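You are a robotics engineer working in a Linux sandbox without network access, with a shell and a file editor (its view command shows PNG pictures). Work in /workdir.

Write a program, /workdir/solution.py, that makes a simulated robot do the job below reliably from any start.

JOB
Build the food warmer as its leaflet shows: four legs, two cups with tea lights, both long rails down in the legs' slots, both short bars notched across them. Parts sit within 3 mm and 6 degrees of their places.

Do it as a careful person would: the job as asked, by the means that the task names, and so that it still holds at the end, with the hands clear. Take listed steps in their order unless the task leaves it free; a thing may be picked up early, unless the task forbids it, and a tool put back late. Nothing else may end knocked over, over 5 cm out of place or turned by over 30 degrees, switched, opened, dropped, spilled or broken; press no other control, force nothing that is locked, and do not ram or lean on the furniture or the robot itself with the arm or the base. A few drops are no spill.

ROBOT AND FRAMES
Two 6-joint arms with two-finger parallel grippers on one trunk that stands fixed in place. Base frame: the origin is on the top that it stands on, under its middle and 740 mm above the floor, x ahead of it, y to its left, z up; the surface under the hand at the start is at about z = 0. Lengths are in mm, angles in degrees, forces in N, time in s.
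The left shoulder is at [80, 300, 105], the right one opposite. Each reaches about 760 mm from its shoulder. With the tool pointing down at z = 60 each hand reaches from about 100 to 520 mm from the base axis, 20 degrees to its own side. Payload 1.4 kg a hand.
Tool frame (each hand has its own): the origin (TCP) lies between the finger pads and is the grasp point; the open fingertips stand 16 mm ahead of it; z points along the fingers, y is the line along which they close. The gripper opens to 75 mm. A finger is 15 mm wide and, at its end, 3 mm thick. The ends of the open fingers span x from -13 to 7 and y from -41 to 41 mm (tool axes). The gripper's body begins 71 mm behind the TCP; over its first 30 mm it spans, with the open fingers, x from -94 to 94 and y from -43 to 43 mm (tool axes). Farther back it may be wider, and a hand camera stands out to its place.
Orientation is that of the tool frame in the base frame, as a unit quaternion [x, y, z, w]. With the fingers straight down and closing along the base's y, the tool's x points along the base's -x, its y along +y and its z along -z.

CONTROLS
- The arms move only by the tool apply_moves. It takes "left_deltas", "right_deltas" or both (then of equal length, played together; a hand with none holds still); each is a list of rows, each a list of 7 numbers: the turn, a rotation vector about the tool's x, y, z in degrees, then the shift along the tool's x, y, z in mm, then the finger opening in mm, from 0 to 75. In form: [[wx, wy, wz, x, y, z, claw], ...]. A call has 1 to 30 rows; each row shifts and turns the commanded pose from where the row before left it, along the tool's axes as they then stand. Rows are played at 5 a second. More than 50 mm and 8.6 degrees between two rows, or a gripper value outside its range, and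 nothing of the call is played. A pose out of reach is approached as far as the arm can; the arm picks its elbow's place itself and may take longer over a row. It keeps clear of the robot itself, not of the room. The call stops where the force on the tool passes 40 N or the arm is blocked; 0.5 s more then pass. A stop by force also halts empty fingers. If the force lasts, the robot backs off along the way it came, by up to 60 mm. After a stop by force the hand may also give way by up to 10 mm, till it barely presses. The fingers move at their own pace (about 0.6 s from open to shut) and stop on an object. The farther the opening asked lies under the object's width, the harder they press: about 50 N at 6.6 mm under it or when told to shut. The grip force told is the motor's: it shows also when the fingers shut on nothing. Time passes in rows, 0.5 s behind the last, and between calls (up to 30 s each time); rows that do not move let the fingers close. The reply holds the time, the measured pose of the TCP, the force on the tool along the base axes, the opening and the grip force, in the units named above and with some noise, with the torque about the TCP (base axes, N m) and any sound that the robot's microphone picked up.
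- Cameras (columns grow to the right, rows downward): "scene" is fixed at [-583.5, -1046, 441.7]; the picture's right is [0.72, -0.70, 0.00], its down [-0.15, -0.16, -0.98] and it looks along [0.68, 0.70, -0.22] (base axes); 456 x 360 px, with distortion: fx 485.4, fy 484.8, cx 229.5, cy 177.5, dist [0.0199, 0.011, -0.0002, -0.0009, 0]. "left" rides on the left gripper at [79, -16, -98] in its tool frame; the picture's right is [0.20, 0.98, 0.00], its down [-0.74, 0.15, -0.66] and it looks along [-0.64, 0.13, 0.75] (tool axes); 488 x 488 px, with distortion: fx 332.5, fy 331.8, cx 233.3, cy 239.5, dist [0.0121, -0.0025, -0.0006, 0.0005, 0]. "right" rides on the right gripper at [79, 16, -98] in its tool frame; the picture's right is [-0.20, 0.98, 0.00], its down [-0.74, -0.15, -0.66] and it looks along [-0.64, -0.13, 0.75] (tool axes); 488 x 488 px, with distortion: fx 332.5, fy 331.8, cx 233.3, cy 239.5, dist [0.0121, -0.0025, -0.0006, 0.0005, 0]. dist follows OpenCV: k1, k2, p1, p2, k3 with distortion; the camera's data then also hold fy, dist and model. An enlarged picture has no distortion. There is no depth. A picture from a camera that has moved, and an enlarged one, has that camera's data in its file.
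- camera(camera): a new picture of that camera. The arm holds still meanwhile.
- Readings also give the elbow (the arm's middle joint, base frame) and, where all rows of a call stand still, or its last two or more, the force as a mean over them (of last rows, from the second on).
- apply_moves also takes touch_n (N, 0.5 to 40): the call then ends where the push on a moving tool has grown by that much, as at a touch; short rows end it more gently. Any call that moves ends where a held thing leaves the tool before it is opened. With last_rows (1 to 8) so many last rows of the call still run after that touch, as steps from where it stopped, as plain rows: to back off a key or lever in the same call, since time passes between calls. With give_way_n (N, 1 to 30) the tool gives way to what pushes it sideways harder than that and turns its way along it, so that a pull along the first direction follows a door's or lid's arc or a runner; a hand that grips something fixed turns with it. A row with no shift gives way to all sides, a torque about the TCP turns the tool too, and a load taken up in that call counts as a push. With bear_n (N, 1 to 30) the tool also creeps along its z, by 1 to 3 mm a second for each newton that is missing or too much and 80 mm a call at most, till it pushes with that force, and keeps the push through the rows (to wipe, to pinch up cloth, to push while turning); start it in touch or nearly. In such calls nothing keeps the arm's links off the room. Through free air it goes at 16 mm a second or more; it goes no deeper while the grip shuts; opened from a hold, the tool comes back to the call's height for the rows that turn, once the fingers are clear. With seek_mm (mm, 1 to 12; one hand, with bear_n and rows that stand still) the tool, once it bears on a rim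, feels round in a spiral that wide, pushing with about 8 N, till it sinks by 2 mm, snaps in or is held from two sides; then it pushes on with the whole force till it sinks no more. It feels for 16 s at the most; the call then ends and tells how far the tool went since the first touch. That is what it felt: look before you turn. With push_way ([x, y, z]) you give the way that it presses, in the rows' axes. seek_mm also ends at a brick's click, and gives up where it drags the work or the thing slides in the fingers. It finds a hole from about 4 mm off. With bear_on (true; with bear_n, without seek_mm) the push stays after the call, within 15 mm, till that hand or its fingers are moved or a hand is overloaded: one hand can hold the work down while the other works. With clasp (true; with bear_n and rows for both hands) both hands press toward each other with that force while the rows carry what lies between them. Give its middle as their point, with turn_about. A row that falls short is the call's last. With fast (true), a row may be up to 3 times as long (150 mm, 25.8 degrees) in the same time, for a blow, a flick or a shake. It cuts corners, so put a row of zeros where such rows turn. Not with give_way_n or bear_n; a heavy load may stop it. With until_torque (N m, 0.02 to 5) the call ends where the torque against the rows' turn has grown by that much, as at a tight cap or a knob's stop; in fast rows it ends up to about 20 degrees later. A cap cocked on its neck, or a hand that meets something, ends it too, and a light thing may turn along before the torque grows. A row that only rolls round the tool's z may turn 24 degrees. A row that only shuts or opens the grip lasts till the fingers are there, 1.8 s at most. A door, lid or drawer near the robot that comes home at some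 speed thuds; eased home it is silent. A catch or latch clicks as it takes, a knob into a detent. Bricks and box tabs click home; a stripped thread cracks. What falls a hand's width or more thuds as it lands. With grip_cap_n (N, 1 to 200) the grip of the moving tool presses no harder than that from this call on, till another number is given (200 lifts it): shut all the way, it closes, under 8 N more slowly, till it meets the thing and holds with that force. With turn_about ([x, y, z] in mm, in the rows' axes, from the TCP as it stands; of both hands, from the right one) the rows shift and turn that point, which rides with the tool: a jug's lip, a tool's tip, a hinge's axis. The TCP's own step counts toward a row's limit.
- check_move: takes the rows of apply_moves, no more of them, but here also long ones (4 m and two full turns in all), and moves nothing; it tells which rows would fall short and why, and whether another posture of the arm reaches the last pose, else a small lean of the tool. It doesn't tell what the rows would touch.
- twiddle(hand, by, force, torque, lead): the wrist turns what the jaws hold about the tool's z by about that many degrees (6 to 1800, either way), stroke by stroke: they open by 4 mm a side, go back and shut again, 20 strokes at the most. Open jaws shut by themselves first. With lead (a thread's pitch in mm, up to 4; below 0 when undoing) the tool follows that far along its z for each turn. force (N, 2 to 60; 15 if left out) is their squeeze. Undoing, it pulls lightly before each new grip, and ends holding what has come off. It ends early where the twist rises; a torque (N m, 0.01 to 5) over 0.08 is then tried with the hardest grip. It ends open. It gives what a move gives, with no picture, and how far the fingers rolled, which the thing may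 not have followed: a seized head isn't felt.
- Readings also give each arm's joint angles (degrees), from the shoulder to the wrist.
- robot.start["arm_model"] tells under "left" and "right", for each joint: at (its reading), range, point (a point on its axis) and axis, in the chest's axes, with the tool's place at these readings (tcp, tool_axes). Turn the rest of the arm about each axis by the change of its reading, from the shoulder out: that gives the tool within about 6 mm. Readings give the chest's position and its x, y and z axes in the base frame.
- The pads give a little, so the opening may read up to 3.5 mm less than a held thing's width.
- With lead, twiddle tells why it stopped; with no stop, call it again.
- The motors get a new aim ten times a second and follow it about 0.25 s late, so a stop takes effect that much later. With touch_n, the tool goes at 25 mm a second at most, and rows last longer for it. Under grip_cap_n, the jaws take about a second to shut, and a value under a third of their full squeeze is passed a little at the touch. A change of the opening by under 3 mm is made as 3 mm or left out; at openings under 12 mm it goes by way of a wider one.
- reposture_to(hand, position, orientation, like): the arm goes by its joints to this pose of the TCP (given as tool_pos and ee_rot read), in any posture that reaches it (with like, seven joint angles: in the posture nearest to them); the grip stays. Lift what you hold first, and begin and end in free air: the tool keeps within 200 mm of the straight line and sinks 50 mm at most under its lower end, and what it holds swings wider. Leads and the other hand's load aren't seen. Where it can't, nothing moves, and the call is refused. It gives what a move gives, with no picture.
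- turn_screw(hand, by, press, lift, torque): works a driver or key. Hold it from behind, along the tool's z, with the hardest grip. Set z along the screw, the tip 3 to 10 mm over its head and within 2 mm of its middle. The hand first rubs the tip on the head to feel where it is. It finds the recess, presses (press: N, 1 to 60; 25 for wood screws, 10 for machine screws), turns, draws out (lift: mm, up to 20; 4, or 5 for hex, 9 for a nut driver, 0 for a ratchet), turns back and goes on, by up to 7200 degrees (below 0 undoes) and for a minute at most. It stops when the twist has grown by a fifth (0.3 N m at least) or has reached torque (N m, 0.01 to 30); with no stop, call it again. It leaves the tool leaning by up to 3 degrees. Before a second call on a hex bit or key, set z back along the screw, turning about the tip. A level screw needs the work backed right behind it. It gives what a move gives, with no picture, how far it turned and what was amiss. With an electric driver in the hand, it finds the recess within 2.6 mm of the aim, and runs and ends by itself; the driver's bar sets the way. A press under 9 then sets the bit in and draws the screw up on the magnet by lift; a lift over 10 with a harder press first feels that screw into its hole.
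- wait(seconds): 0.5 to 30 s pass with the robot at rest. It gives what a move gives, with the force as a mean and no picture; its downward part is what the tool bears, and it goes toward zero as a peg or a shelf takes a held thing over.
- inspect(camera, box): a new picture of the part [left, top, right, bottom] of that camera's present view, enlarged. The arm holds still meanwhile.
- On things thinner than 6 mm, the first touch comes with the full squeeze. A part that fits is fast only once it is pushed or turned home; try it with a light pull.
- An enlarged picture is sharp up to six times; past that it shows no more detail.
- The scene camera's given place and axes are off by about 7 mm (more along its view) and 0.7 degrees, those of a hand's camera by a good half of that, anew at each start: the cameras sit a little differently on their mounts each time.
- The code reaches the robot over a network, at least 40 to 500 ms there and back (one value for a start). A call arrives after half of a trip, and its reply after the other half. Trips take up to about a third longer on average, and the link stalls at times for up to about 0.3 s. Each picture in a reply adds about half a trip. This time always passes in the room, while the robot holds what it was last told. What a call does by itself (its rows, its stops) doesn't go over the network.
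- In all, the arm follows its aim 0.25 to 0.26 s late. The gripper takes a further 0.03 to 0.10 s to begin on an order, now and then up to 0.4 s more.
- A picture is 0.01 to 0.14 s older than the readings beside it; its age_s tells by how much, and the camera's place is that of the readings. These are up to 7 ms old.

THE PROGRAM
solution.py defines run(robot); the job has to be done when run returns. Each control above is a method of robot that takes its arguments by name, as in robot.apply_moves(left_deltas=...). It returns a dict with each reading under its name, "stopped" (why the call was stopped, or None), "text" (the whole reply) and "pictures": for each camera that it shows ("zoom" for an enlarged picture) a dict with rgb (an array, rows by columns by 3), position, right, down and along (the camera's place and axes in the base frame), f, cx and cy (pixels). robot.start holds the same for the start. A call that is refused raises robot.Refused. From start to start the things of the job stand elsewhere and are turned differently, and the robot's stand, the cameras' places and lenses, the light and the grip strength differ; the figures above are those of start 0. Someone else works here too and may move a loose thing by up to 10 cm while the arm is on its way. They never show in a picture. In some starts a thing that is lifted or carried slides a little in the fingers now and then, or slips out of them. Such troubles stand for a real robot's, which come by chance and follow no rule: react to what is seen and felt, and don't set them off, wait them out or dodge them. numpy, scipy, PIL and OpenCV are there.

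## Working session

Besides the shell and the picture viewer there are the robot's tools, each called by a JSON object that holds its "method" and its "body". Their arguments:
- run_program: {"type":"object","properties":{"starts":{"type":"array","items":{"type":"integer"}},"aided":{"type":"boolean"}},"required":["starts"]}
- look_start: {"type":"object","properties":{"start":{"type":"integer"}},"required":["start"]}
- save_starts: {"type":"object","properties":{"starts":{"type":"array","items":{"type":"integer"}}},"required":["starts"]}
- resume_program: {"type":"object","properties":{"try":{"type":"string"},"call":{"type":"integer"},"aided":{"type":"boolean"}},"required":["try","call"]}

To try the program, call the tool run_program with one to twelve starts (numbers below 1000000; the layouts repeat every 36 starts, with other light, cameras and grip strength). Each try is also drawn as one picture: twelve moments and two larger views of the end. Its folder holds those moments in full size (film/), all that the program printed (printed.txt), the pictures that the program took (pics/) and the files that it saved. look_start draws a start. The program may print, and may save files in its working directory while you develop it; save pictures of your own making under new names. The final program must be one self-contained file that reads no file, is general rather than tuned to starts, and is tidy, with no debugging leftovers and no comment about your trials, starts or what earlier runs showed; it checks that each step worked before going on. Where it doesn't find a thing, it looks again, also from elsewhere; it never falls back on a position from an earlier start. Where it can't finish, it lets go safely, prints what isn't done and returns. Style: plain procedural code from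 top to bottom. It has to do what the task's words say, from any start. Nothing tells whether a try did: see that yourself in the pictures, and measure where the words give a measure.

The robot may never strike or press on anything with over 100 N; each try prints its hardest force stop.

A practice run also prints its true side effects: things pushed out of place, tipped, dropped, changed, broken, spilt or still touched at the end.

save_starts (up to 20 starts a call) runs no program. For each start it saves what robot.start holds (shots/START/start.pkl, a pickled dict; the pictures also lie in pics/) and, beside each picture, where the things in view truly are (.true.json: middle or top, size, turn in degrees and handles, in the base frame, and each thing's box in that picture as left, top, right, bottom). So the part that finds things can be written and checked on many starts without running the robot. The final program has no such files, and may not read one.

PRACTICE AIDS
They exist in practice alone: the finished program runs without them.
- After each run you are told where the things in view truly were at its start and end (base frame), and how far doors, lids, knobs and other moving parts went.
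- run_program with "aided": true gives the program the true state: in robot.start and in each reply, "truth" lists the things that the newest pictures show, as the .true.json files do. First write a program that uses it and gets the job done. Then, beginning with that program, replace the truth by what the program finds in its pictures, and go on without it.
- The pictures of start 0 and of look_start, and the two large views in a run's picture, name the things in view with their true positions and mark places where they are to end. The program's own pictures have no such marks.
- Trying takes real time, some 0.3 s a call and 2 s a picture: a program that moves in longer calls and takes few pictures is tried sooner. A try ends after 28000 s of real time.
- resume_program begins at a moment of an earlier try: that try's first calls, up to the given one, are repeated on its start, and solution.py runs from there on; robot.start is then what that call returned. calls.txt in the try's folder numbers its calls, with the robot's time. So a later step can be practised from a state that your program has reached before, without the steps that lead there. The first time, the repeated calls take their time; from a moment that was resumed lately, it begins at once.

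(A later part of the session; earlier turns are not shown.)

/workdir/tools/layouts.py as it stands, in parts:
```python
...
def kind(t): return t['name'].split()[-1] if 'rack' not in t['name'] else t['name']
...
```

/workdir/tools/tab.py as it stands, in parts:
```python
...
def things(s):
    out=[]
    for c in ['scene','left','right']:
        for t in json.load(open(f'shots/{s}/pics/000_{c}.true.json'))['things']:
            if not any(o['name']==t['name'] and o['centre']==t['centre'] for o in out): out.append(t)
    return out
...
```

```bash
cd /workdir && cat src/d_arm.py exp/common.py exp/e2.py tools/dbg.py tools/build.py
```

```text
# ---------------------------------------------------------------- readings and calibration

BACKLASH = np.array([0.16, 0.03, 0.03, 0.07, 0.1, 0.1])
ARM_DOUBT = [4, 4, 2, 0.6, 0.6, 0.01] + [1.5] * 6 + [0.7] * 3 + [0.2] * 3


def note(reply):
    """Keeps the readings of a reply."""
    for hand in SIDE:
        pose = shift(*reply[hand + "_tool_pos"])
        pose[:3, :3] = Rotation.from_quat(reply[hand + "_ee_rot"]).as_matrix()
        joints = inverse(hand, pose)
        play_left = state["play"][hand] - joints + state["joints"].get(hand, joints)
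        state["joints"][hand], state["play"][hand] = joints, play_left.clip(-BACKLASH, BACKLASH)
        state["opening"][hand] = reply[hand + "_opening"]
    state["reply"] = reply
    dbg.noted(reply)  #DBG
    return reply


def arm_errors(hand, errors=None):
    """How an arm's foot, joints and tool lie off their readings, out of the vector of all that is calibrated."""
    errors = state["errors"] if errors is None else errors
    foot, offsets, tool = np.split(errors[:18] if hand == "left" else errors[18:36], 3)
    origin = shift(60, 300 * SIDE[hand], 0)
    return origin @ twist(foot) @ inv(origin), offsets, twist(tool)


def true_pose(hand, joints=None, errors=None):
    """Where the tool truly is at these readings, or now."""
    foot, offsets, tool = arm_errors(hand, errors)
    joints = state["joints"][hand] + state["play"][hand] if joints is None else joints
    return foot @ forward(hand, joints + offsets) @ tool


def readings_for(hand, pose):
    """What the joints read when the tool truly is at this pose."""
    foot, offsets, tool = arm_errors(hand)
    return inverse(hand, inv(foot) @ pose @ inv(tool)) - offsets


def base_pose(errors=None):
    x, y, yaw = (state["errors"] if errors is None else errors)[36:]
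    return shift(x, y, 0) @ turn(2, yaw)


def begin(robot):
    state.clear()
    state.update(robot=robot, joints={}, opening={}, mount={}, errors=np.zeros(39), parts=[], held={},
                 play={hand: np.zeros(6) for hand in SIDE}, doubts=np.diag(np.square(ARM_DOUBT * 2 + [1000, 1000, 100])))
    note(robot.start)
    state.update(aim=dict(state["joints"]), claw=dict(state["opening"]))
    for hand in SIDE:
        picture = robot.start["pictures"][hand]
        camera = shift(*picture["position"])
        camera[:3, :3] = Rotation.from_matrix(np.c_[picture["right"], picture["down"], picture["along"]]).as_matrix()
        state["mount"][hand] = inv(true_pose(hand)) @ camera


def photo(hand):
    return make_view(state["robot"].camera(camera=hand)["pictures"][hand], hand)


def close_up(view, points, margin=12):
    """An enlarged picture of the part of a view that holds these points."""
    size = view["image"].shape[0]
    uv = pixels(view, np.asarray(points, float)).clip(0, size)
    half = np.clip(np.ptp(uv, axis=0).max() / 2 + margin, size / 10, size / 2 - 1)
    middle = ((uv.min(0) + uv.max(0)) / 2).clip(half + 0.5, size - half - 0.5)
    reply = state["robot"].inspect(camera=view["hand"], box=np.r_[middle - half, middle + half].round(1).tolist())
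    return make_view(reply["pictures"]["zoom"], view["hand"])


def calibrate_mount(hand, views):
    """Finds where a hand's camera sits from how it sees the fingers."""
    tool, mount = true_pose(hand, views[0]["joints"]), state["mount"][hand]
    shape, covariance = finger_shape(views[0]["opening"]), doubt((3, 3, 5, 0.3, 0.4, 0.3), mount)
    fits = [refine(views, shape, start, tool, covariance, [[]] * len(views))
            for start in search(views[0], shape, tool, covariance, [])]
    seen, _, share = max(fits, key=lambda r: r[2])
    dbg.fitted(views, "fingers", shape, (seen, _, share), [[]] * len(views), tool)  #DBG
    state["mount"][hand] = inv(seen) @ tool @ mount
    return share > 0.4


def base_sighting(view, errors):
    return inv(true_pose(view["hand"], view["joints"], errors) @ state["mount"][view["hand"]]) @ base_pose(errors)


def sighting_model(view, errors):
    """Where the base should be in the camera's frame, and how that changes with each calibrated number."""
    expected = base_sighting(view, errors)
    changed = np.array([base_sighting(view, errors + 0.01 * row) for row in np.eye(39)])
    return expected, untwist(inv(expected) @ changed).T / 0.01


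def play_doubt(view, pose):
    """What the play in the joints leaves open about a thing at this pose."""
    return doubt((0.6, 0.6, 0.6, 0.2, 0.2, 0.2), inv(pose) @ view["tool"])


def base_doubt(view):
    slopes = sighting_model(view, state["errors"])[1]
    return slopes @ state["doubts"] @ slopes.T + play_doubt(view, base_pose())


def learn_from_base(view, seen, covariance):
    """One step of an iterated Kalman filter for the arm's errors and the base's place."""
    measured, noise = inv(view["pose"]) @ seen, 4 * covariance + play_doubt(view, seen)
    before = errors = state["errors"]
    for _ in range(3):
        expected, slopes = sighting_model(view, errors)
        gain = state["doubts"] @ slopes.T @ inv(slopes @ state["doubts"] @ slopes.T + noise)
        errors = before + gain @ (untwist(inv(expected) @ measured) + slopes @ (errors - before))
    state.update(errors=errors, doubts=state["doubts"] - gain @ slopes @ state["doubts"])


# ---------------------------------------------------------------- moving

def play(hand, path, claw=None, rest=0, **options):
    """Leads an arm's aim through a list of joint angles and then rests for some rows."""
    claw = state["claw"][hand] if claw is None else float(np.clip(claw, 0, 75))
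    path = [state["aim"][hand]] + list(path) + [path[-1] if len(path) else state["aim"][hand]] * rest
    poses = forward(hand, np.array(path))
    rows = [[*step[3:], *step[:3], claw] for step in untwist(inv(poses[:-1]) @ poses[1:]).tolist()]
    state["claw"][hand] = claw
    for first in range(0, len(rows), 30):
        state["aim"][hand] = path[min(first + 30, len(rows))]
        reply = note(state["robot"].apply_moves(**{hand + "_deltas": rows[first:first + 30]}, **options))
        if reply["stopped"]:
            dbg.say("STOP", reply["stopped"])  #DBG
            state["aim"][hand] = state["joints"][hand]
            return False
    return True


def between(hand, start, end, stride=40):
    """Joint angles from start to end in rows of at most that length."""
    poses = forward(hand, np.linspace(start, end, 21))
    steps = untwist(inv(poses[:-1]) @ poses[1:])
    count = max(norm(steps[:, :3], axis=1).max() / stride, norm(steps[:, 3:], axis=1).max() / min(stride / 4, 8)) * 20
    return list(np.linspace(start, end, int(count) + 2)[1:])
DRAG = np.array([0.6, 1.7, 1.1, 1.3, 0.7, 0.9])
def tool_at(p,yaw=0,tilt=0,lean=0): return shift(*p)@turn(2,yaw)@turn(1,-tilt)@turn(0,lean)@TOOL_DOWN
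def look_pose(hand,target,dist,yaw,tilt,lean=0):
    R=tool_at((0,0,0),yaw,tilt,lean); return shift(*(np.array(target)-at(R@state['mount'][hand],dist*unit(np.array([0,-0.35,1])))))@R
def goto(hand,T,claw=None,stride=40,rest=1):
    return play(hand,between(hand,state['aim'][hand],readings_for(hand,T),stride),claw,rest)
def err(hand,T):
    P=true_pose(hand); return np.r_[P[:3,3]-T[:3,3],untwist(P@inv(T))[3:]]
def settle(hand,T,tol=1.0,tries=8,point=(0,0,0),ang=1.0):
    goal=readings_for(hand,T)
    for i in range(tries):
        q=state['joints'][hand]; e=goal-q-state['play'][hand]; P=true_pose(hand); d=at(P,point)-at(T,point)
        if norm(d)<tol and norm(err(hand,T)[3:])<ang: break
        lever=norm(at(forward(hand,q+np.eye(6)),[point])[:,0]-at(forward(hand,q),point),axis=1)
        lag=state['aim'][hand]-q; s=np.sign(e); need=(np.abs(e)*lever>tol*0.4)|(np.abs(e)>ang*0.5)
        new=np.where(need,s*np.maximum(lag*s,0.6*DRAG)+0.8*e,lag*0.9)
        play(hand,[q+new])
    dbg.say('settle',i,err(hand,T),'lag',state['aim'][hand]-state['joints'][hand])
def straight(hand,A,B,stride,claw=None,rest=0,**kw):
    n=int(np.ceil(norm(A[:3,3]-B[:3,3])/stride)); d=untwist(inv(A)@B)
    Q=np.array([readings_for(hand,A@twist(d*k/n)) for k in range(n+1)]); lag=state['aim'][hand]-Q[0]
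    m=Q[-1]-Q[0]; lag2=np.where(np.abs(m)>0.5,np.sign(m)*DRAG*0.8,lag)
    return play(hand,list(Q[1:]+lag2),claw,rest,**kw)
def truth(name):
    out=[]
    for t in state['truth0']:
        if t['name'].endswith(name): out.append(shift(t['centre'][0],t['centre'][1],t['centre'][2]-t['size'][2]/2)@turn(2,t['yaw']))
    return out
def start(robot,hands=('left',)):
    begin(robot); state['truth0']=robot.start['truth']
    B=truth('base')[0]; state['errors'][36:]=B[0,3],B[1,3],yaw_of(B); state['doubts'][36:,36:]=np.diag([25,25,4.])
    for h in hands:
        T=tool_at((300,300*SIDE[h],170),0,8); r=robot.reposture_to(hand=h,position=T[:3,3].tolist(),orientation=Rotation.from_matrix(T[:3,:3]).as_quat().tolist()); note(r); state['aim'][h]=inverse(h,T)
        v=photo(h); z=close_up(v,at(v['tool'],[(7,45,16),(7,-45,16),(7,55,-40),(7,-55,-40)])); calibrate_mount(h,[v,z])
        az=np.degrees(np.arctan2(B[1,3]-300*SIDE[h],B[0,3]-60))
        for yaw,tilt,lean,dist in ((0,15,0,290),(60,25,0,270),(-60,25,0,270),(0,40,0,300),(25,20,25,280),(-25,20,-25,280),(0,5,0,230)):
            T=look_pose(h,B[:3,3]+[0,0,15],dist,0,0); R=turn(2,az)@turn(1,-tilt)@turn(0,lean)@turn(2,yaw)@TOOL_DOWN
            T=shift(*(B[:3,3]+[0,0,15]-at(R@state['mount'][h],dist*unit(np.array([0,-0.35,1])))))@R
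            room=joint_room(readings_for(h,T)); dbg.say('view',T[:3,3],room)
            if room<2: continue
            goto(h,T,rest=2); v=photo(h); seen,cov,share=fit([v],'base',base_pose(),base_doubt(v))
            if share>0.4: learn_from_base(v,seen,cov)
            dbg.say('errors',state['errors'][:18] if h=='left' else state['errors'][18:36],state['errors'][36:])
    dbg.say('sd',np.sqrt(np.diag(state['doubts'])))
def ends(kind,pose): return at(pose,np.concatenate([s[0] for s in SHAPES[kind][1]]))
def measure(h,kind,H,spot,others=()):
    v=photo(h); L=v['tool']@H; z=close_up(v,ends(kind,L)); z2=close_up(v,at(spot,[(16,16,0),(-16,-16,0),(16,-16,-20),(-16,16,0)]).tolist()+[L[:3,3]],20)
    B0=state.get('local',base_pose())
    L,cov,share=fit([z,z2,v],kind,L,doubt((1.5,.7,1.5,1,2,1),inv(H)),placed(SHAPES['base'][1],B0)); H=inv(v['tool'])@L
    B,cov,share=fit([v,z2,z],'base',B0,play_doubt(v,B0)*2+doubt((1,1,.1,.1,.1,.5)),placed(SHAPES[kind][1],L)+list(others)); state['local']=B
    return H,B
def run(robot):
    h='left'; start(robot)
    legs=truth('leg'); L=min(legs,key=lambda T:T[0,3]); others=[s for T in legs if T is not L for s in placed(SHAPES['leg'][1],T)]
    G=shift(0,0,62)@turn(1,-10)@TOOL_DOWN   # tool in leg
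    T=shift(0,0,75)@L@G
    goto(h,shift(0,0,30)@T@turn(1,-6),50); goto(h,T,rest=2)
    v=photo(h); z=close_up(v,ends('leg',L))
    L,cov,share=fit([z,v],'leg',L,doubt((4,4,1,.7,.7,2))+play_doubt(v,L),others+placed([box((-14,-14,0),(14,14,20))],L))
    settle(h,shift(0,0,40)@L@G,2); straight(h,shift(0,0,40)@L@G,L@G,8,rest=1); settle(h,L@G,1)
    play(h,[],0,5)
    A=true_pose(h); straight(h,A,shift(0,0,100)@A,6,rest=2)
    H=inv(G)
    T=tool_at((330,90,170),-40,10); goto(h,T,rest=2); foot=(true_pose(h)@H)[:3,3]
    R=look_pose('right',foot,200,50,68); print(R[:3,3],joint_room(inverse('right',R)))
    goto('right',tool_at((250,-150,170),30,30)); goto('right',R,rest=2)
    v=photo('right'); z=close_up(v,[foot],45)
    goto('right',tool_at((250,-150,170),30,30)); goto('right',tool_at((300,-300,170),0,10))
    S=shift(-90,-56,13); dbg.say('socket',(base_pose()@S)[:3,3])
    goto(h,shift(0,0,70)@base_pose()@S@G); goto(h,shift(0,0,34)@base_pose()@S@G,stride=10)
    for off in ((0,0),(0,0),(1.5,0),(0,1.5),(-2.5,0),(0,-2.5),(4,0)):
        B=state.get('local',base_pose()); settle(h,B@S@shift(0,0,32)@inv(H),1,point=H[:3,3])
        H,B=measure(h,'leg',H,B@S@shift(0,0,22)); dbg.say('OFF',off,'in tool',untwist(G@H))
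        P=B@S@shift(*off,0); settle(h,P@shift(0,0,30)@inv(H),.6,point=H[:3,3])
        dbg.say('foot',untwist(inv(B@S)@true_pose(h)@H))
        for z0,z1 in ((30,24),(24,18),(18,10),(10,0),(0,-4)):
            straight(h,P@shift(0,0,z0)@inv(H),P@shift(0,0,z1)@inv(H),3) if z0==30 else straight2(h,P@shift(0,0,z0)@inv(H),P@shift(0,0,z1)@inv(H),3)
            dbg.say('  foot',z1,untwist(inv(B@S)@true_pose(h)@H),state['reply']['left_wrist_force'],state['aim'][h]-state['joints'][h])
            if (inv(B@S)@true_pose(h)@H)[2,3]>z1+8: break
        H2,B2=measure(h,'leg',H,B@S@shift(0,0,22)); dbg.say('  seen',untwist(inv(B2@S)@true_pose(h)@H2),'slip',untwist(inv(H)@H2))
        A=true_pose(h); state['aim'][h]=state['joints'][h]; straight(h,A,shift(0,0,38-(A@H)[2,3]+13)@A,4)
def straight2(hand,A,B,stride):
    n=int(np.ceil(norm(A[:3,3]-B[:3,3])/stride)); d=untwist(inv(A)@B)
    Q=np.array([readings_for(hand,A@twist(d*k/n)) for k in range(n+1)]); return play(hand,list(Q[1:]-Q[0]+state['aim'][hand]))
import numpy as np, cv2, pickle, os, time
np.set_printoptions(precision=2,suppress=True,linewidth=170)
G={}; LOG=[]; N=[0]; T0=time.time(); CALLS=[0]; SAVE=[True]
def attach(g): G.clear(); G['g']=g
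def say(*a):
    s=' '.join(('%.2f'%x if isinstance(x,(float,np.floating)) else str(x)) for x in a)
    if SAVE[0]:
        with open('dbg.txt','a') as f: f.write('[%3d %4.0fs] %s\n'%(CALLS[0],time.time()-T0,s))
    else: print(s)
def noted(r):
    st=G['g']['state']
    if 'aim' in st:
        LOG.append(dict(call=CALLS[0],aim={k:np.array(v) for k,v in st['aim'].items()},q=dict(st['joints']),r={k:v for k,v in r.items() if k not in('pictures','arm_model','truth')}))
def overlay(v,shape,pose,bl,im=None,col=(0,255,0),step=5):
    g=G['g']
    if im is None: im=v['rgb'][:,:,::-1].copy()
    P,D=g['edge_points'](v,shape,pose,bl,step)
    for u in g['pixels'](v,g['at'](pose,P)): cv2.circle(im,(int(u[0]*16),int(u[1]*16)),8,col,-1,cv2.LINE_AA,4)
    return im
def fitted(views,kind,shape,res,blockers,guess):
    g=G['g']; N[0]+=1
    say('fit',N[0],kind,'share',res[2],'off',g['untwist'](np.linalg.inv(guess)@res[0]),'sd',np.sqrt(np.diag(res[1])))
    if not SAVE[0]: return
    os.makedirs('fits',exist_ok=True)
    for i,(v,b) in enumerate(zip(views,blockers)):
        im=overlay(v,shape,res[0],b); cv2.putText(im,'%d %s %.2f'%(N[0],kind,res[2]),(4,482),0,0.5,(0,255,255),1)
        cv2.imwrite('fits/%03d_%d_%s.jpg'%(N[0],i,kind),im,[1,88])
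    pickle.dump(dict(views=[pack(v) for v in views],kind=kind,res=res,blockers=blockers,guess=guess),open('fits/%03d.pkl'%N[0],'wb'))
def pack(v):
    d={k:x for k,x in v.items() if k not in('image','maps','rgb','colours')}; d['png']=cv2.imencode('.png',v['rgb'])[1]; return d
def unpack(d):
    v=dict(d); v['rgb']=cv2.imdecode(d['png'],1); v['image']=cv2.GaussianBlur(v['rgb'].astype(np.float32)+12,(0,0),0.7); v['maps']={}; return v
class Wrap:
    def __init__(s,r): s.r=r; s.start=r.start; s.Refused=r.Refused; s.truth=r.start.get('truth')
    def __getattr__(s,k):
        f=getattr(s.r,k)
        def call(**kw):
            CALLS[0]+=1; r=f(**kw)
            if 'truth' in r and r.get('pictures'): s.truth=r['truth']
            return r
        return call
def save(): pickle.dump(LOG,open('log.pkl','wb'))
import sys,glob,re
final='final' in sys.argv
src=''.join(open(f).read() for f in sorted(glob.glob('/workdir/src/[a-z]_*.py')))
if final:
    src=''.join(l for l in src.splitlines(True) if '#DBG' not in l)
    open('/workdir/solution.py','w').write(src)
else:
    lib=src+"\nimport sys; sys.path.insert(0,'/workdir/tools')\nimport dbg; dbg.attach(globals())\n"
    open('/workdir/tools/lib.py','w').write(lib)
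    exp=open(sys.argv[1]).read() if len(sys.argv)>1 else ''
    open('/workdir/solution.py','w').write(lib+exp+"""
_run=run
def run(robot):
    try: _run(dbg.Wrap(robot))
    finally: dbg.save()
""")
```

View /workdir/start0/pics/000_scene.png

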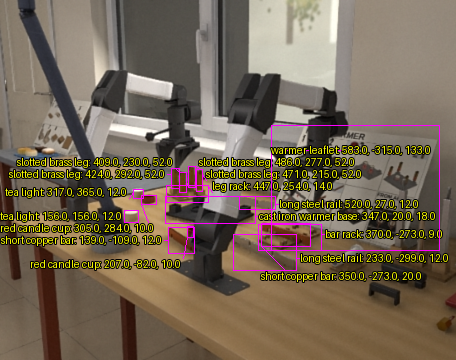

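```bash
cd /workdir && cat tools/tab.py tools/mont.py tools/layouts.py; python tools/tab.py 0 6 14 19; ls shots | head -50; ls shots/0 shots/0/pics; ls pics
```

```text
import json,glob,pickle,sys
import numpy as np
def things(s):
    out=[]
    for c in ['scene','left','right']:
        for t in json.load(open(f'shots/{s}/pics/000_{c}.true.json'))['things']:
            if not any(o['name']==t['name'] and o['centre']==t['centre'] for o in out): out.append(t)
    return out
if __name__=='__main__':
  for s in map(int,sys.argv[1:]):
    d=pickle.load(open(f'shots/{s}/start.pkl','rb'))
    p=d['pictures']['scene']
    print('==',s,'cam',p['position'],p['along'],p['f'],p['rgb'].shape,'L',d['left_tool_pos'],'R',d['right_tool_pos'], d['pictures']['left']['f'], d['pictures']['left']['rgb'].shape)
    by={}
    for t in things(s): by.setdefault(t['name'],[]).append(t)
    for n in sorted(by):
        print('  ',n.split()[-1] if 'rack' not in n else n,by[n][0]['size'],' '.join('(%d,%d,%d|%d%s)'%(*t['centre'],t['yaw'],' T%d'%t['tilt'] if t['tilt'] else '') for t in by[n]))
import sys,cv2,numpy as np
def mont(files,out,cols=4,scale=1.0,label=True):
    ims=[]
    for f in files:
        im=cv2.imread(f) if isinstance(f,str) else f
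        if scale!=1: im=cv2.resize(im,None,fx=scale,fy=scale,interpolation=cv2.INTER_AREA if scale<1 else cv2.INTER_CUBIC)
        im=im.copy()
        if label and isinstance(f,str): cv2.putText(im,'/'.join(f.split('/')[-3:])[-40:],(3,12),0,0.4,(0,255,255),1)
        ims.append(im)
    h=max(i.shape[0] for i in ims); w=max(i.shape[1] for i in ims)
    rows=(len(ims)+cols-1)//cols
    M=np.zeros((rows*h,cols*w,3),np.uint8)
    for k,i in enumerate(ims): M[k//cols*h:k//cols*h+i.shape[0],k%cols*w:k%cols*w+i.shape[1]]=i
    cv2.imwrite(out,M)
if __name__=='__main__':
    mont(sys.argv[4:],sys.argv[1],int(sys.argv[2]),float(sys.argv[3]))
import sys; sys.path.insert(0,'/workdir/tools')
from tab import things
import numpy as np,cv2,pickle
COL={'cup':(0,0,255),'light':(200,0,200),'leg':(0,170,220),'rail':(150,100,0),'bar':(30,80,160),'base':(0,0,0),'leaflet':(0,160,0)}
def kind(t): return t['name'].split()[-1] if 'rack' not in t['name'] else t['name']
if __name__=='__main__':
    ims=[]
    for s in range(36):
        im=np.full((220,330,3),255,np.uint8); P=lambda x,y:(int(190-y/4),int(190-x/4)); n={}
        for t in things(s):
            k=kind(t); n[k]=n.get(k,0)+1; a=np.radians(t['yaw']); R=np.array([[np.cos(a),-np.sin(a)],[np.sin(a),np.cos(a)]])
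            c=np.array([(1,1),(-1,1),(-1,-1),(1,-1)])*np.array(t['size'][:2])/2@R.T+t['centre'][:2]
            cv2.polylines(im,[np.array([P(*p) for p in c])],True,COL.get(k,(170,170,170)),1,cv2.LINE_AA)
        for y in (300,-300,0): cv2.circle(im,P(60 if y else 0,y),10,(0,0,0),-1)
        miss=[k for k,c in dict(cup=2,light=2,leg=4,rail=2,bar=2,base=1).items() if n.get(k,0)<c]
        cv2.putText(im,'%d %s'%(s,' '.join(miss)),(3,14),0,.5,(0,0,0)); cv2.rectangle(im,(0,0),(329,219),(0,0,0)); ims.append(im)
    from mont import mont; mont(ims,'pics/m.png',6)
== 0 cam [ -583.5 -1046.    441.7] [ 0.6784  0.7013 -0.219 ] 485.4 (360, 456, 3) L [399.8, 291.9, 115.7] R [399.2, -293.3, 122.4] 332.5 (488, 488, 3)
   bar rack [80.0, 160.0, 18.0] (370,-273,9|-91)
   base [224.0, 160.0, 35.0] (347,20,18|-80)
   leg rack [112.0, 112.0, 28.0] (447,254,14|-104)
   rail [224.0, 6.0, 24.0] (233,-299,12|-96) (520,27,12|-79)
   cup [47.0, 47.0, 20.0] (305,284,10|53) (207,-82,10|89)
   bar [160.0, 6.0, 24.0] (139,-109,12|-102) (350,-273,20|-91)
   leg [18.0, 18.0, 88.0] (424,292,52|-104) (486,277,52|-14) (409,230,52|-14) (471,215,52|-104)
   light [38.0, 38.0, 24.0] (156,156,12|61) (317,365,12|96)
   leaflet [420.0, 193.0, 265.0] (583,-315,133|-90)
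== 6 cam [-272.7  620.   375.9] [ 0.6554 -0.6865 -0.3147] 456.3 (360, 456, 3) L [398.5, 291.8, 117.0] R [399.6, -293.3, 122.7] 332.5 (488, 488, 3)
   bar rack [80.0, 160.0, 18.0] (362,-200,9|-103)
   base [224.0, 160.0, 35.0] (334,37,18|-89)
   leg rack [112.0, 112.0, 28.0] (399,276,14|-62)
   rail [224.0, 6.0, 24.0] (382,-205,20|-103) (452,-230,3|79 T90)
   cup [47.0, 47.0, 20.0] (193,316,10|-114)
   bar [160.0, 6.0, 24.0] (304,-187,20|-103) (185,-161,12|96)
   leg [18.0, 18.0, 88.0] (355,289,52|-62) (413,319,52|28) (386,232,52|28) (442,263,52|-62)
   light [38.0, 38.0, 24.0] (200,-12,12|153) (524,92,12|-172)
   leaflet [420.0, 193.0, 265.0] (584,-315,133|-90)
   nozzle [36.0, 36.0, 92.0] (311,-486,28|-90 T90)
== 14 cam [-366.4 -731.1  482.5] [ 0.7189  0.6072 -0.3383] 452.9 (360, 456, 3) L [398.4, 292.6, 115.2] R [400.2, -293.1, 122.0] 332.5 (488, 488, 3)
   bar rack [80.0, 160.0, 18.0] (345,-265,9|-94)
   base [224.0, 160.0, 35.0] (308,11,18|-90)
   leg rack [112.0, 112.0, 28.0] (401,209,14|-97)
   rail [224.0, 6.0, 24.0] (365,-266,20|-94) (449,-245,7|-104 T112)
   cup [47.0, 47.0, 20.0] (168,193,10|-108)
   bar [160.0, 6.0, 24.0] (162,-195,12|106) (325,-263,20|-94)
   leg [18.0, 18.0, 88.0] (373,245,52|-97) (436,237,52|-7) (365,181,52|-7) (429,174,52|-97)
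   light [38.0, 38.0, 24.0] (248,223,12|179) (150,67,12|46)
   leaflet [420.0, 193.0, 265.0] (583,-315,133|-90)
   nozzle [36.0, 36.0, 92.0] (311,-486,28|-90 T90)
== 19 cam [ -847.1 -1236.4   758.9] [ 0.6833  0.6513 -0.3301] 485.4 (360, 456, 3) L [398.9, 292.4, 115.4] R [400.4, -291.8, 122.6] 332.5 (488, 488, 3)
   bar rack [80.0, 160.0, 18.0] (381,-268,9|-80)
   base [224.0, 160.0, 35.0] (377,51,18|2)
   leg rack [112.0, 112.0, 28.0] (399,273,14|-83)
   rail [224.0, 6.0, 24.0] (401,-265,20|-80) (436,-236,20|-79)
   cup [47.0, 47.0, 20.0] (159,297,10|35) (293,358,10|-86)
   bar [160.0, 6.0, 24.0] (210,8,12|-91) (361,-272,20|-80)
   leg [18.0, 18.0, 88.0] (363,301,52|-83) (427,309,52|7) (371,238,52|7) (434,245,52|-83)
   light [38.0, 38.0, 24.0] (152,137,12|-13) (253,271,12|-170)
   leaflet [420.0, 193.0, 265.0] (583,-315,133|-90)
0
1
10
11
12
13
14
15
16
17
18
19
2
20
21
22
23
24
25
26
27
28
29
3
30
31
32
33
34
35
36
37
38
39
4
5
6
7
8
9
shots/0:
pics
start.pkl

shots/0/pics:
000_left.json
000_left.png
000_left.true.json
000_right.json
000_right.png
000_right.true.json
000_scene.json
000_scene.png
000_scene.true.json
cal0.pkl
m.png
m2.png
scenes0.png
scenes1.png
scenes2.png
z1.png
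z2.png
z3.png
```

```bash
cd /workdir && ls runs/015_start0 runs/015_start0/pics runs/013_start0/pics | head -80; cat exp/e3.py; python tools/mont.py pics/m.png 4 0.8 shots/{0,4,6,14}/pics/000_left.png shots/{0,4,6,14}/pics/000_right.png
```

```text
runs/013_start0/pics:
000_left.json
000_left.png
000_right.json
000_right.png
000_scene.json
000_scene.png
002_left.json
002_left.png
003_zoom.json
003_zoom.png
005_left.json
005_left.png
008_left.json
008_left.png
010_left.json
010_left.png
013_left.json
013_left.png
015_left.json
015_left.png
018_left.json
018_left.png
020_left.json
020_left.png
024_left.json
024_left.png
025_zoom.json
025_zoom.png
036_left.json
036_left.png
037_zoom.json
037_zoom.png
041_left.json
041_left.png
042_zoom.json
042_zoom.png
043_zoom.json
043_zoom.png

runs/015_start0:
calls.txt
film
film.png
log.pkl
pics
printed.txt
solution.py

runs/015_start0/pics:
000_left.json
000_left.png
000_right.json
000_right.png
000_scene.json
000_scene.png
def run(robot):
    begin(robot); rng=np.random.default_rng(1)
    for h,T in (('left',tool_at((330,200,150),-20,12)),('right',tool_at((300,-250,240),10,35))):
        try: note(robot.reposture_to(hand=h,position=T[:3,3].tolist(),orientation=Rotation.from_matrix(T[:3,:3]).as_quat().tolist()))
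        except robot.Refused: print('refused'); continue
        q0=state['aim'][h]=inverse(h,T); s=np.ones(6); n=np.zeros(6)
        for i in range(130):
            q=state['joints'][h]; lag=state['aim'][h]-q
            flip=(n>=rng.integers(2,6,6))|(s*(q-q0)>2); s=np.where(flip,-s,s); n[flip]=0
            step=rng.choice([0.05,0.1,0.15,0.25,0.4,0.7],6)*DRAG
            new=np.where(lag*s<0.3*DRAG,s*DRAG*rng.uniform(0.3,1.2,6),lag+s*step)
            play(h,[q+new]); n+=np.abs(state['joints'][h]-q)>0.08
```

View /workdir/pics/m.png

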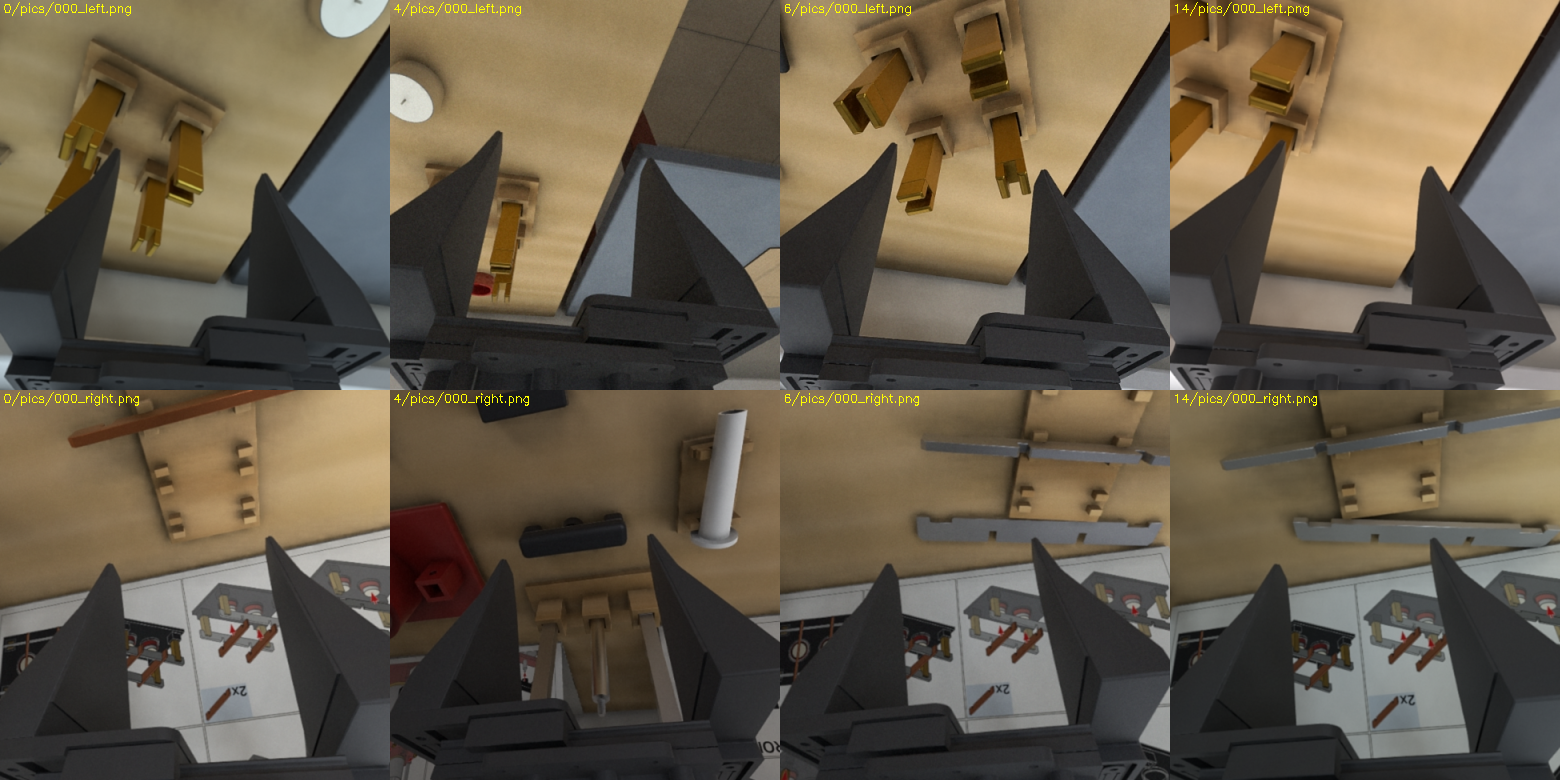

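```bash
cd /workdir && cat > /tmp/a.py <<'E'
import sys; sys.path.insert(0,'tools')
from tab import things
from layouts import kind
for s in range(36):
    T=things(s); parts=[t for t in T if kind(t) in('cup','light','leg','rail','bar','base')]
    B=[t for t in T if kind(t)=='base'][0]
    print(s,'base',B['centre'][:2],B['yaw'],'miny',min(t['centre'][1] for t in parts),'|',' '.join('%s%s(%d,%d|%d)'%(t['name'][:22],'' if 'leaflet' in t['name'] and t['size']==[420,193,265] else [int(v) for v in t['size']],*t['centre'][:2],t['yaw']) for t in T if kind(t) not in('cup','light','leg','rail','bar','base','leg rack','bar rack')))
E
python /tmp/a.py; cat shots/4/pics/000_right.true.json | head -c 1500
```

```text
0 base [347.0, 20.0] -80.0 miny -299.0 | warmer leaflet(583,-315|-90)
1 base [420.0, 4.0] 178.0 miny -286.0 | warmer leaflet(583,-315|-90)
2 base [226.0, 141.0] 5.0 miny -153.0 | white nozzle[36, 36, 92](311,-386|-90) square post[14, 14, 191](435,-445|-90)
3 base [316.0, 23.0] -89.0 miny -353.0 | warmer leaflet(583,-315|-90)
4 base [250.0, 327.0] -85.0 miny 9.0 | plunger handle[96, 22, 32](342,-305|-90) nozzle clip[59, 14, 28](237,-320|-90) square post[14, 14, 191](434,-345|-90)
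5 base [333.0, 137.0] -89.0 miny -160.0 | white nozzle[36, 36, 92](311,-386|-90) square post[14, 14, 191](435,-445|-90)
6 base [334.0, 37.0] -89.0 miny -230.0 | warmer leaflet(584,-315|-90) white nozzle[36, 36, 92](311,-486|-90)
7 base [342.0, 30.0] -90.0 miny -271.0 | warmer leaflet(583,-315|-90)
8 base [355.0, 7.0] -91.0 miny -242.0 | warmer leaflet(583,-315|-90)
9 base [226.0, 129.0] -114.0 miny -159.0 | white nozzle[36, 36, 92](311,-386|-90) square post[14, 14, 191](435,-445|-90)
10 base [367.0, 36.0] 169.0 miny -257.0 | warmer leaflet(579,-291|-91)
11 base [388.0, 237.0] -3.0 miny -58.0 | white nozzle[36, 36, 92](311,-286|-90) square post[14, 14, 191](435,-345|-90) nozzle cradle[48, 79, 27](321,-285|-90)
12 base [280.0, 49.0] -96.0 miny -271.0 | warmer leaflet(582,-293|-89)
13 base [299.0, -49.0] -110.0 miny -353.0 | warmer leaflet(533,-365|-90) square post[14, 14, 191](385,-595|-90)
14 base [308.0, 11.0] -90.0 miny -266.0 | warmer leaflet(583,-315|-90) white nozzle[36, 36, 92](311,-486|-90)
15 base [342.0, 130.0] -90.0 miny -255.0 | white nozzle[36, 36, 92](311,-386|-90) square post[14, 14, 191](435,-445|-90)
16 base [234.0, 11.0] 92.0 miny -244.0 | warmer leaflet(583,-315|-90)
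17 base [458.0, 44.0] -3.0 miny -252.0 | warmer leaflet(583,-315|-90) white nozzle[36, 36, 92](311,-486|-90)
18 base [424.0, 50.0] -172.0 miny -246.0 | warmer leaflet(583,-315|-90)
19 base [377.0, 51.0] 2.0 miny -272.0 | warmer leaflet(583,-315|-90)
20 base [390.0, 267.0] -6.0 miny -43.0 | white nozzle[36, 36, 92](311,-286|-90) square post[14, 14, 191](435,-345|-90) nozzle cradle[48, 79, 27](321,-285|-90) round plunger rod[14, 14, 127](435,-395|-90)
21 base [286.0, 132.0] -159.0 miny -216.0 | white nozzle[36, 36, 92](311,-386|-90) square post[14, 14, 191](435,-445|-90) nozzle cradle[48, 79, 27](321,-385|-90)
22 base [349.0, 382.0] 172.0 miny 122.0 | square post[14, 14, 191](385,-295|-90) round plunger rod[14, 14, 127](385,-245|-90) square post[14, 14, 191](385,-195|-90)
23 base [358.0, 37.0] -2.0 miny -317.0 | warmer leaflet(583,-315|-90)
24 base [463.0, 161.0] -179.0 miny -111.0 | white nozzle[36, 36, 92](311,-386|-90) square post[14, 14, 191](435,-445|-90)
25 base [342.0, 30.0] -90.0 miny -268.0 | warmer leaflet(583,-315|-90)
26 base [519.0, 130.0] 9.0 miny -209.0 | white nozzle[36, 36, 92](311,-386|-90) square post[14, 14, 191](435,-445|-90)
27 base [400.0, 52.0] 0.0 miny -260.0 | warmer leaflet(583,-315|-90)
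28 base [368.0, 42.0] -91.0 miny -275.0 | warmer leaflet(583,-315|-90) white nozzle[36, 36, 92](311,-486|-90) nozzle cradle[48, 79, 27](321,-485|-90)
29 base [391.0, 34.0] -96.0 miny -277.0 | warmer leaflet(584,-351|-90)
30 base [367.0, 277.0] -6.0 miny -17.0 | white nozzle[36, 36, 92](311,-286|-90) square post[14, 14, 191](435,-345|-90) nozzle cradle[48, 79, 27](321,-285|-90)
31 base [295.0, 169.0] -6.0 miny -186.0 | square post[14, 14, 191](385,-395|-90) round plunger rod[14, 14, 127](385,-445|-90) white nozzle[36, 36, 92](261,-336|-90)
32 base [319.0, 422.0] -106.0 miny 143.0 | square post[14, 14, 191](435,-245|-90) plunger handle[96, 22, 32](342,-205|-90) nozzle clip[59, 14, 28](237,-220|-90)
33 base [350.0, 80.0] -5.0 miny -190.0 | warmer leaflet(583,-315|-90)
34 base [342.0, 130.0] -90.0 miny -150.0 | white nozzle[36, 36, 92](311,-386|-90) square post[14, 14, 191](435,-445|-90)
35 base [323.0, 3.0] 166.0 miny -257.0 | warmer leaflet(583,-315|-90) white nozzle[36, 36, 92](311,-486|-90)
{"time_s": 0.0, "things": [{"name": "cast iron warmer base", "centre": [250.0, 327.0, 18.0], "size": [224.0, 160.0, 35.0], "yaw": -85.0, "tilt": 0, "foot_top_z": [0.0, 35.0]}, {"name": "slotted brass leg", "centre": [320.0, 608.0, 52.0], "size": [18.0, 18.0, 88.0], "yaw": -89.0, "tilt": 0, "foot_top_z": [8.0, 96.0]}, {"name": "slotted brass leg", "centre": [384.0, 609.0, 52.0], "size": [18.0, 18.0, 88.0], "yaw": 1.0, "tilt": 0, "foot_top_z": [8.0, 96.0]}, {"name": "slotted brass leg", "centre": [321.0, 544.0, 52.0], "size": [18.0, 18.0, 88.0], "yaw": 1.0, "tilt": 0, "foot_top_z": [8.0, 96.0]}, {"name": "slotted brass leg", "centre": [385.0, 545.0, 52.0], "size": [18.0, 18.0, 88.0], "yaw": -89.0, "tilt": 0, "foot_top_z": [8.0, 96.0]}, {"name": "long steel rail", "centre": [169.0, 9.0,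 12.0], "size": [224.0, 6.0, 24.0], "yaw": -130.0, "tilt": 0, "foot_top_z": [0.0, 24.0]}, {"name": "short copper bar", "centre": [228.0, 159.0, 12.0], "size": [160.0, 6.0, 24.0], "yaw": 0.0, "tilt": 0, "foot_top_z": [0.0, 24.0]}, {"name": "red candle cup", "centre": [461.0, 492.0, 10.0], "size": [47.0, 47.0, 20.0], "yaw": -175.0, "tilt": 0, "foot_top_z": [0.0, 20.0]}, {"name": "tea light", "centre": [29.0, 497.0, 12.0], "size": [38.0, 38.0, 24.0], "yaw": 132.0, "tilt": 0, "foot_top_z": [0.0, 24.0]}, {"name": "long steel rail", "centre": [407.0, 73.0, 20.0], "size": [224.0, 6.0, 24.0], "yaw": -89.0, "tilt": 0, "foot_top_z": [8.0, 32.0]}, {"name": "short copper bar", "centre": [527.0, 291.0, 12.0], 
```

```bash
cd /workdir && python tools/mont.py pics/m.png 4 1.0 shots/{2,4,5,9,11,15,20,22,26,30,31,34}/pics/000_scene.png
```

```text
(no output)
```

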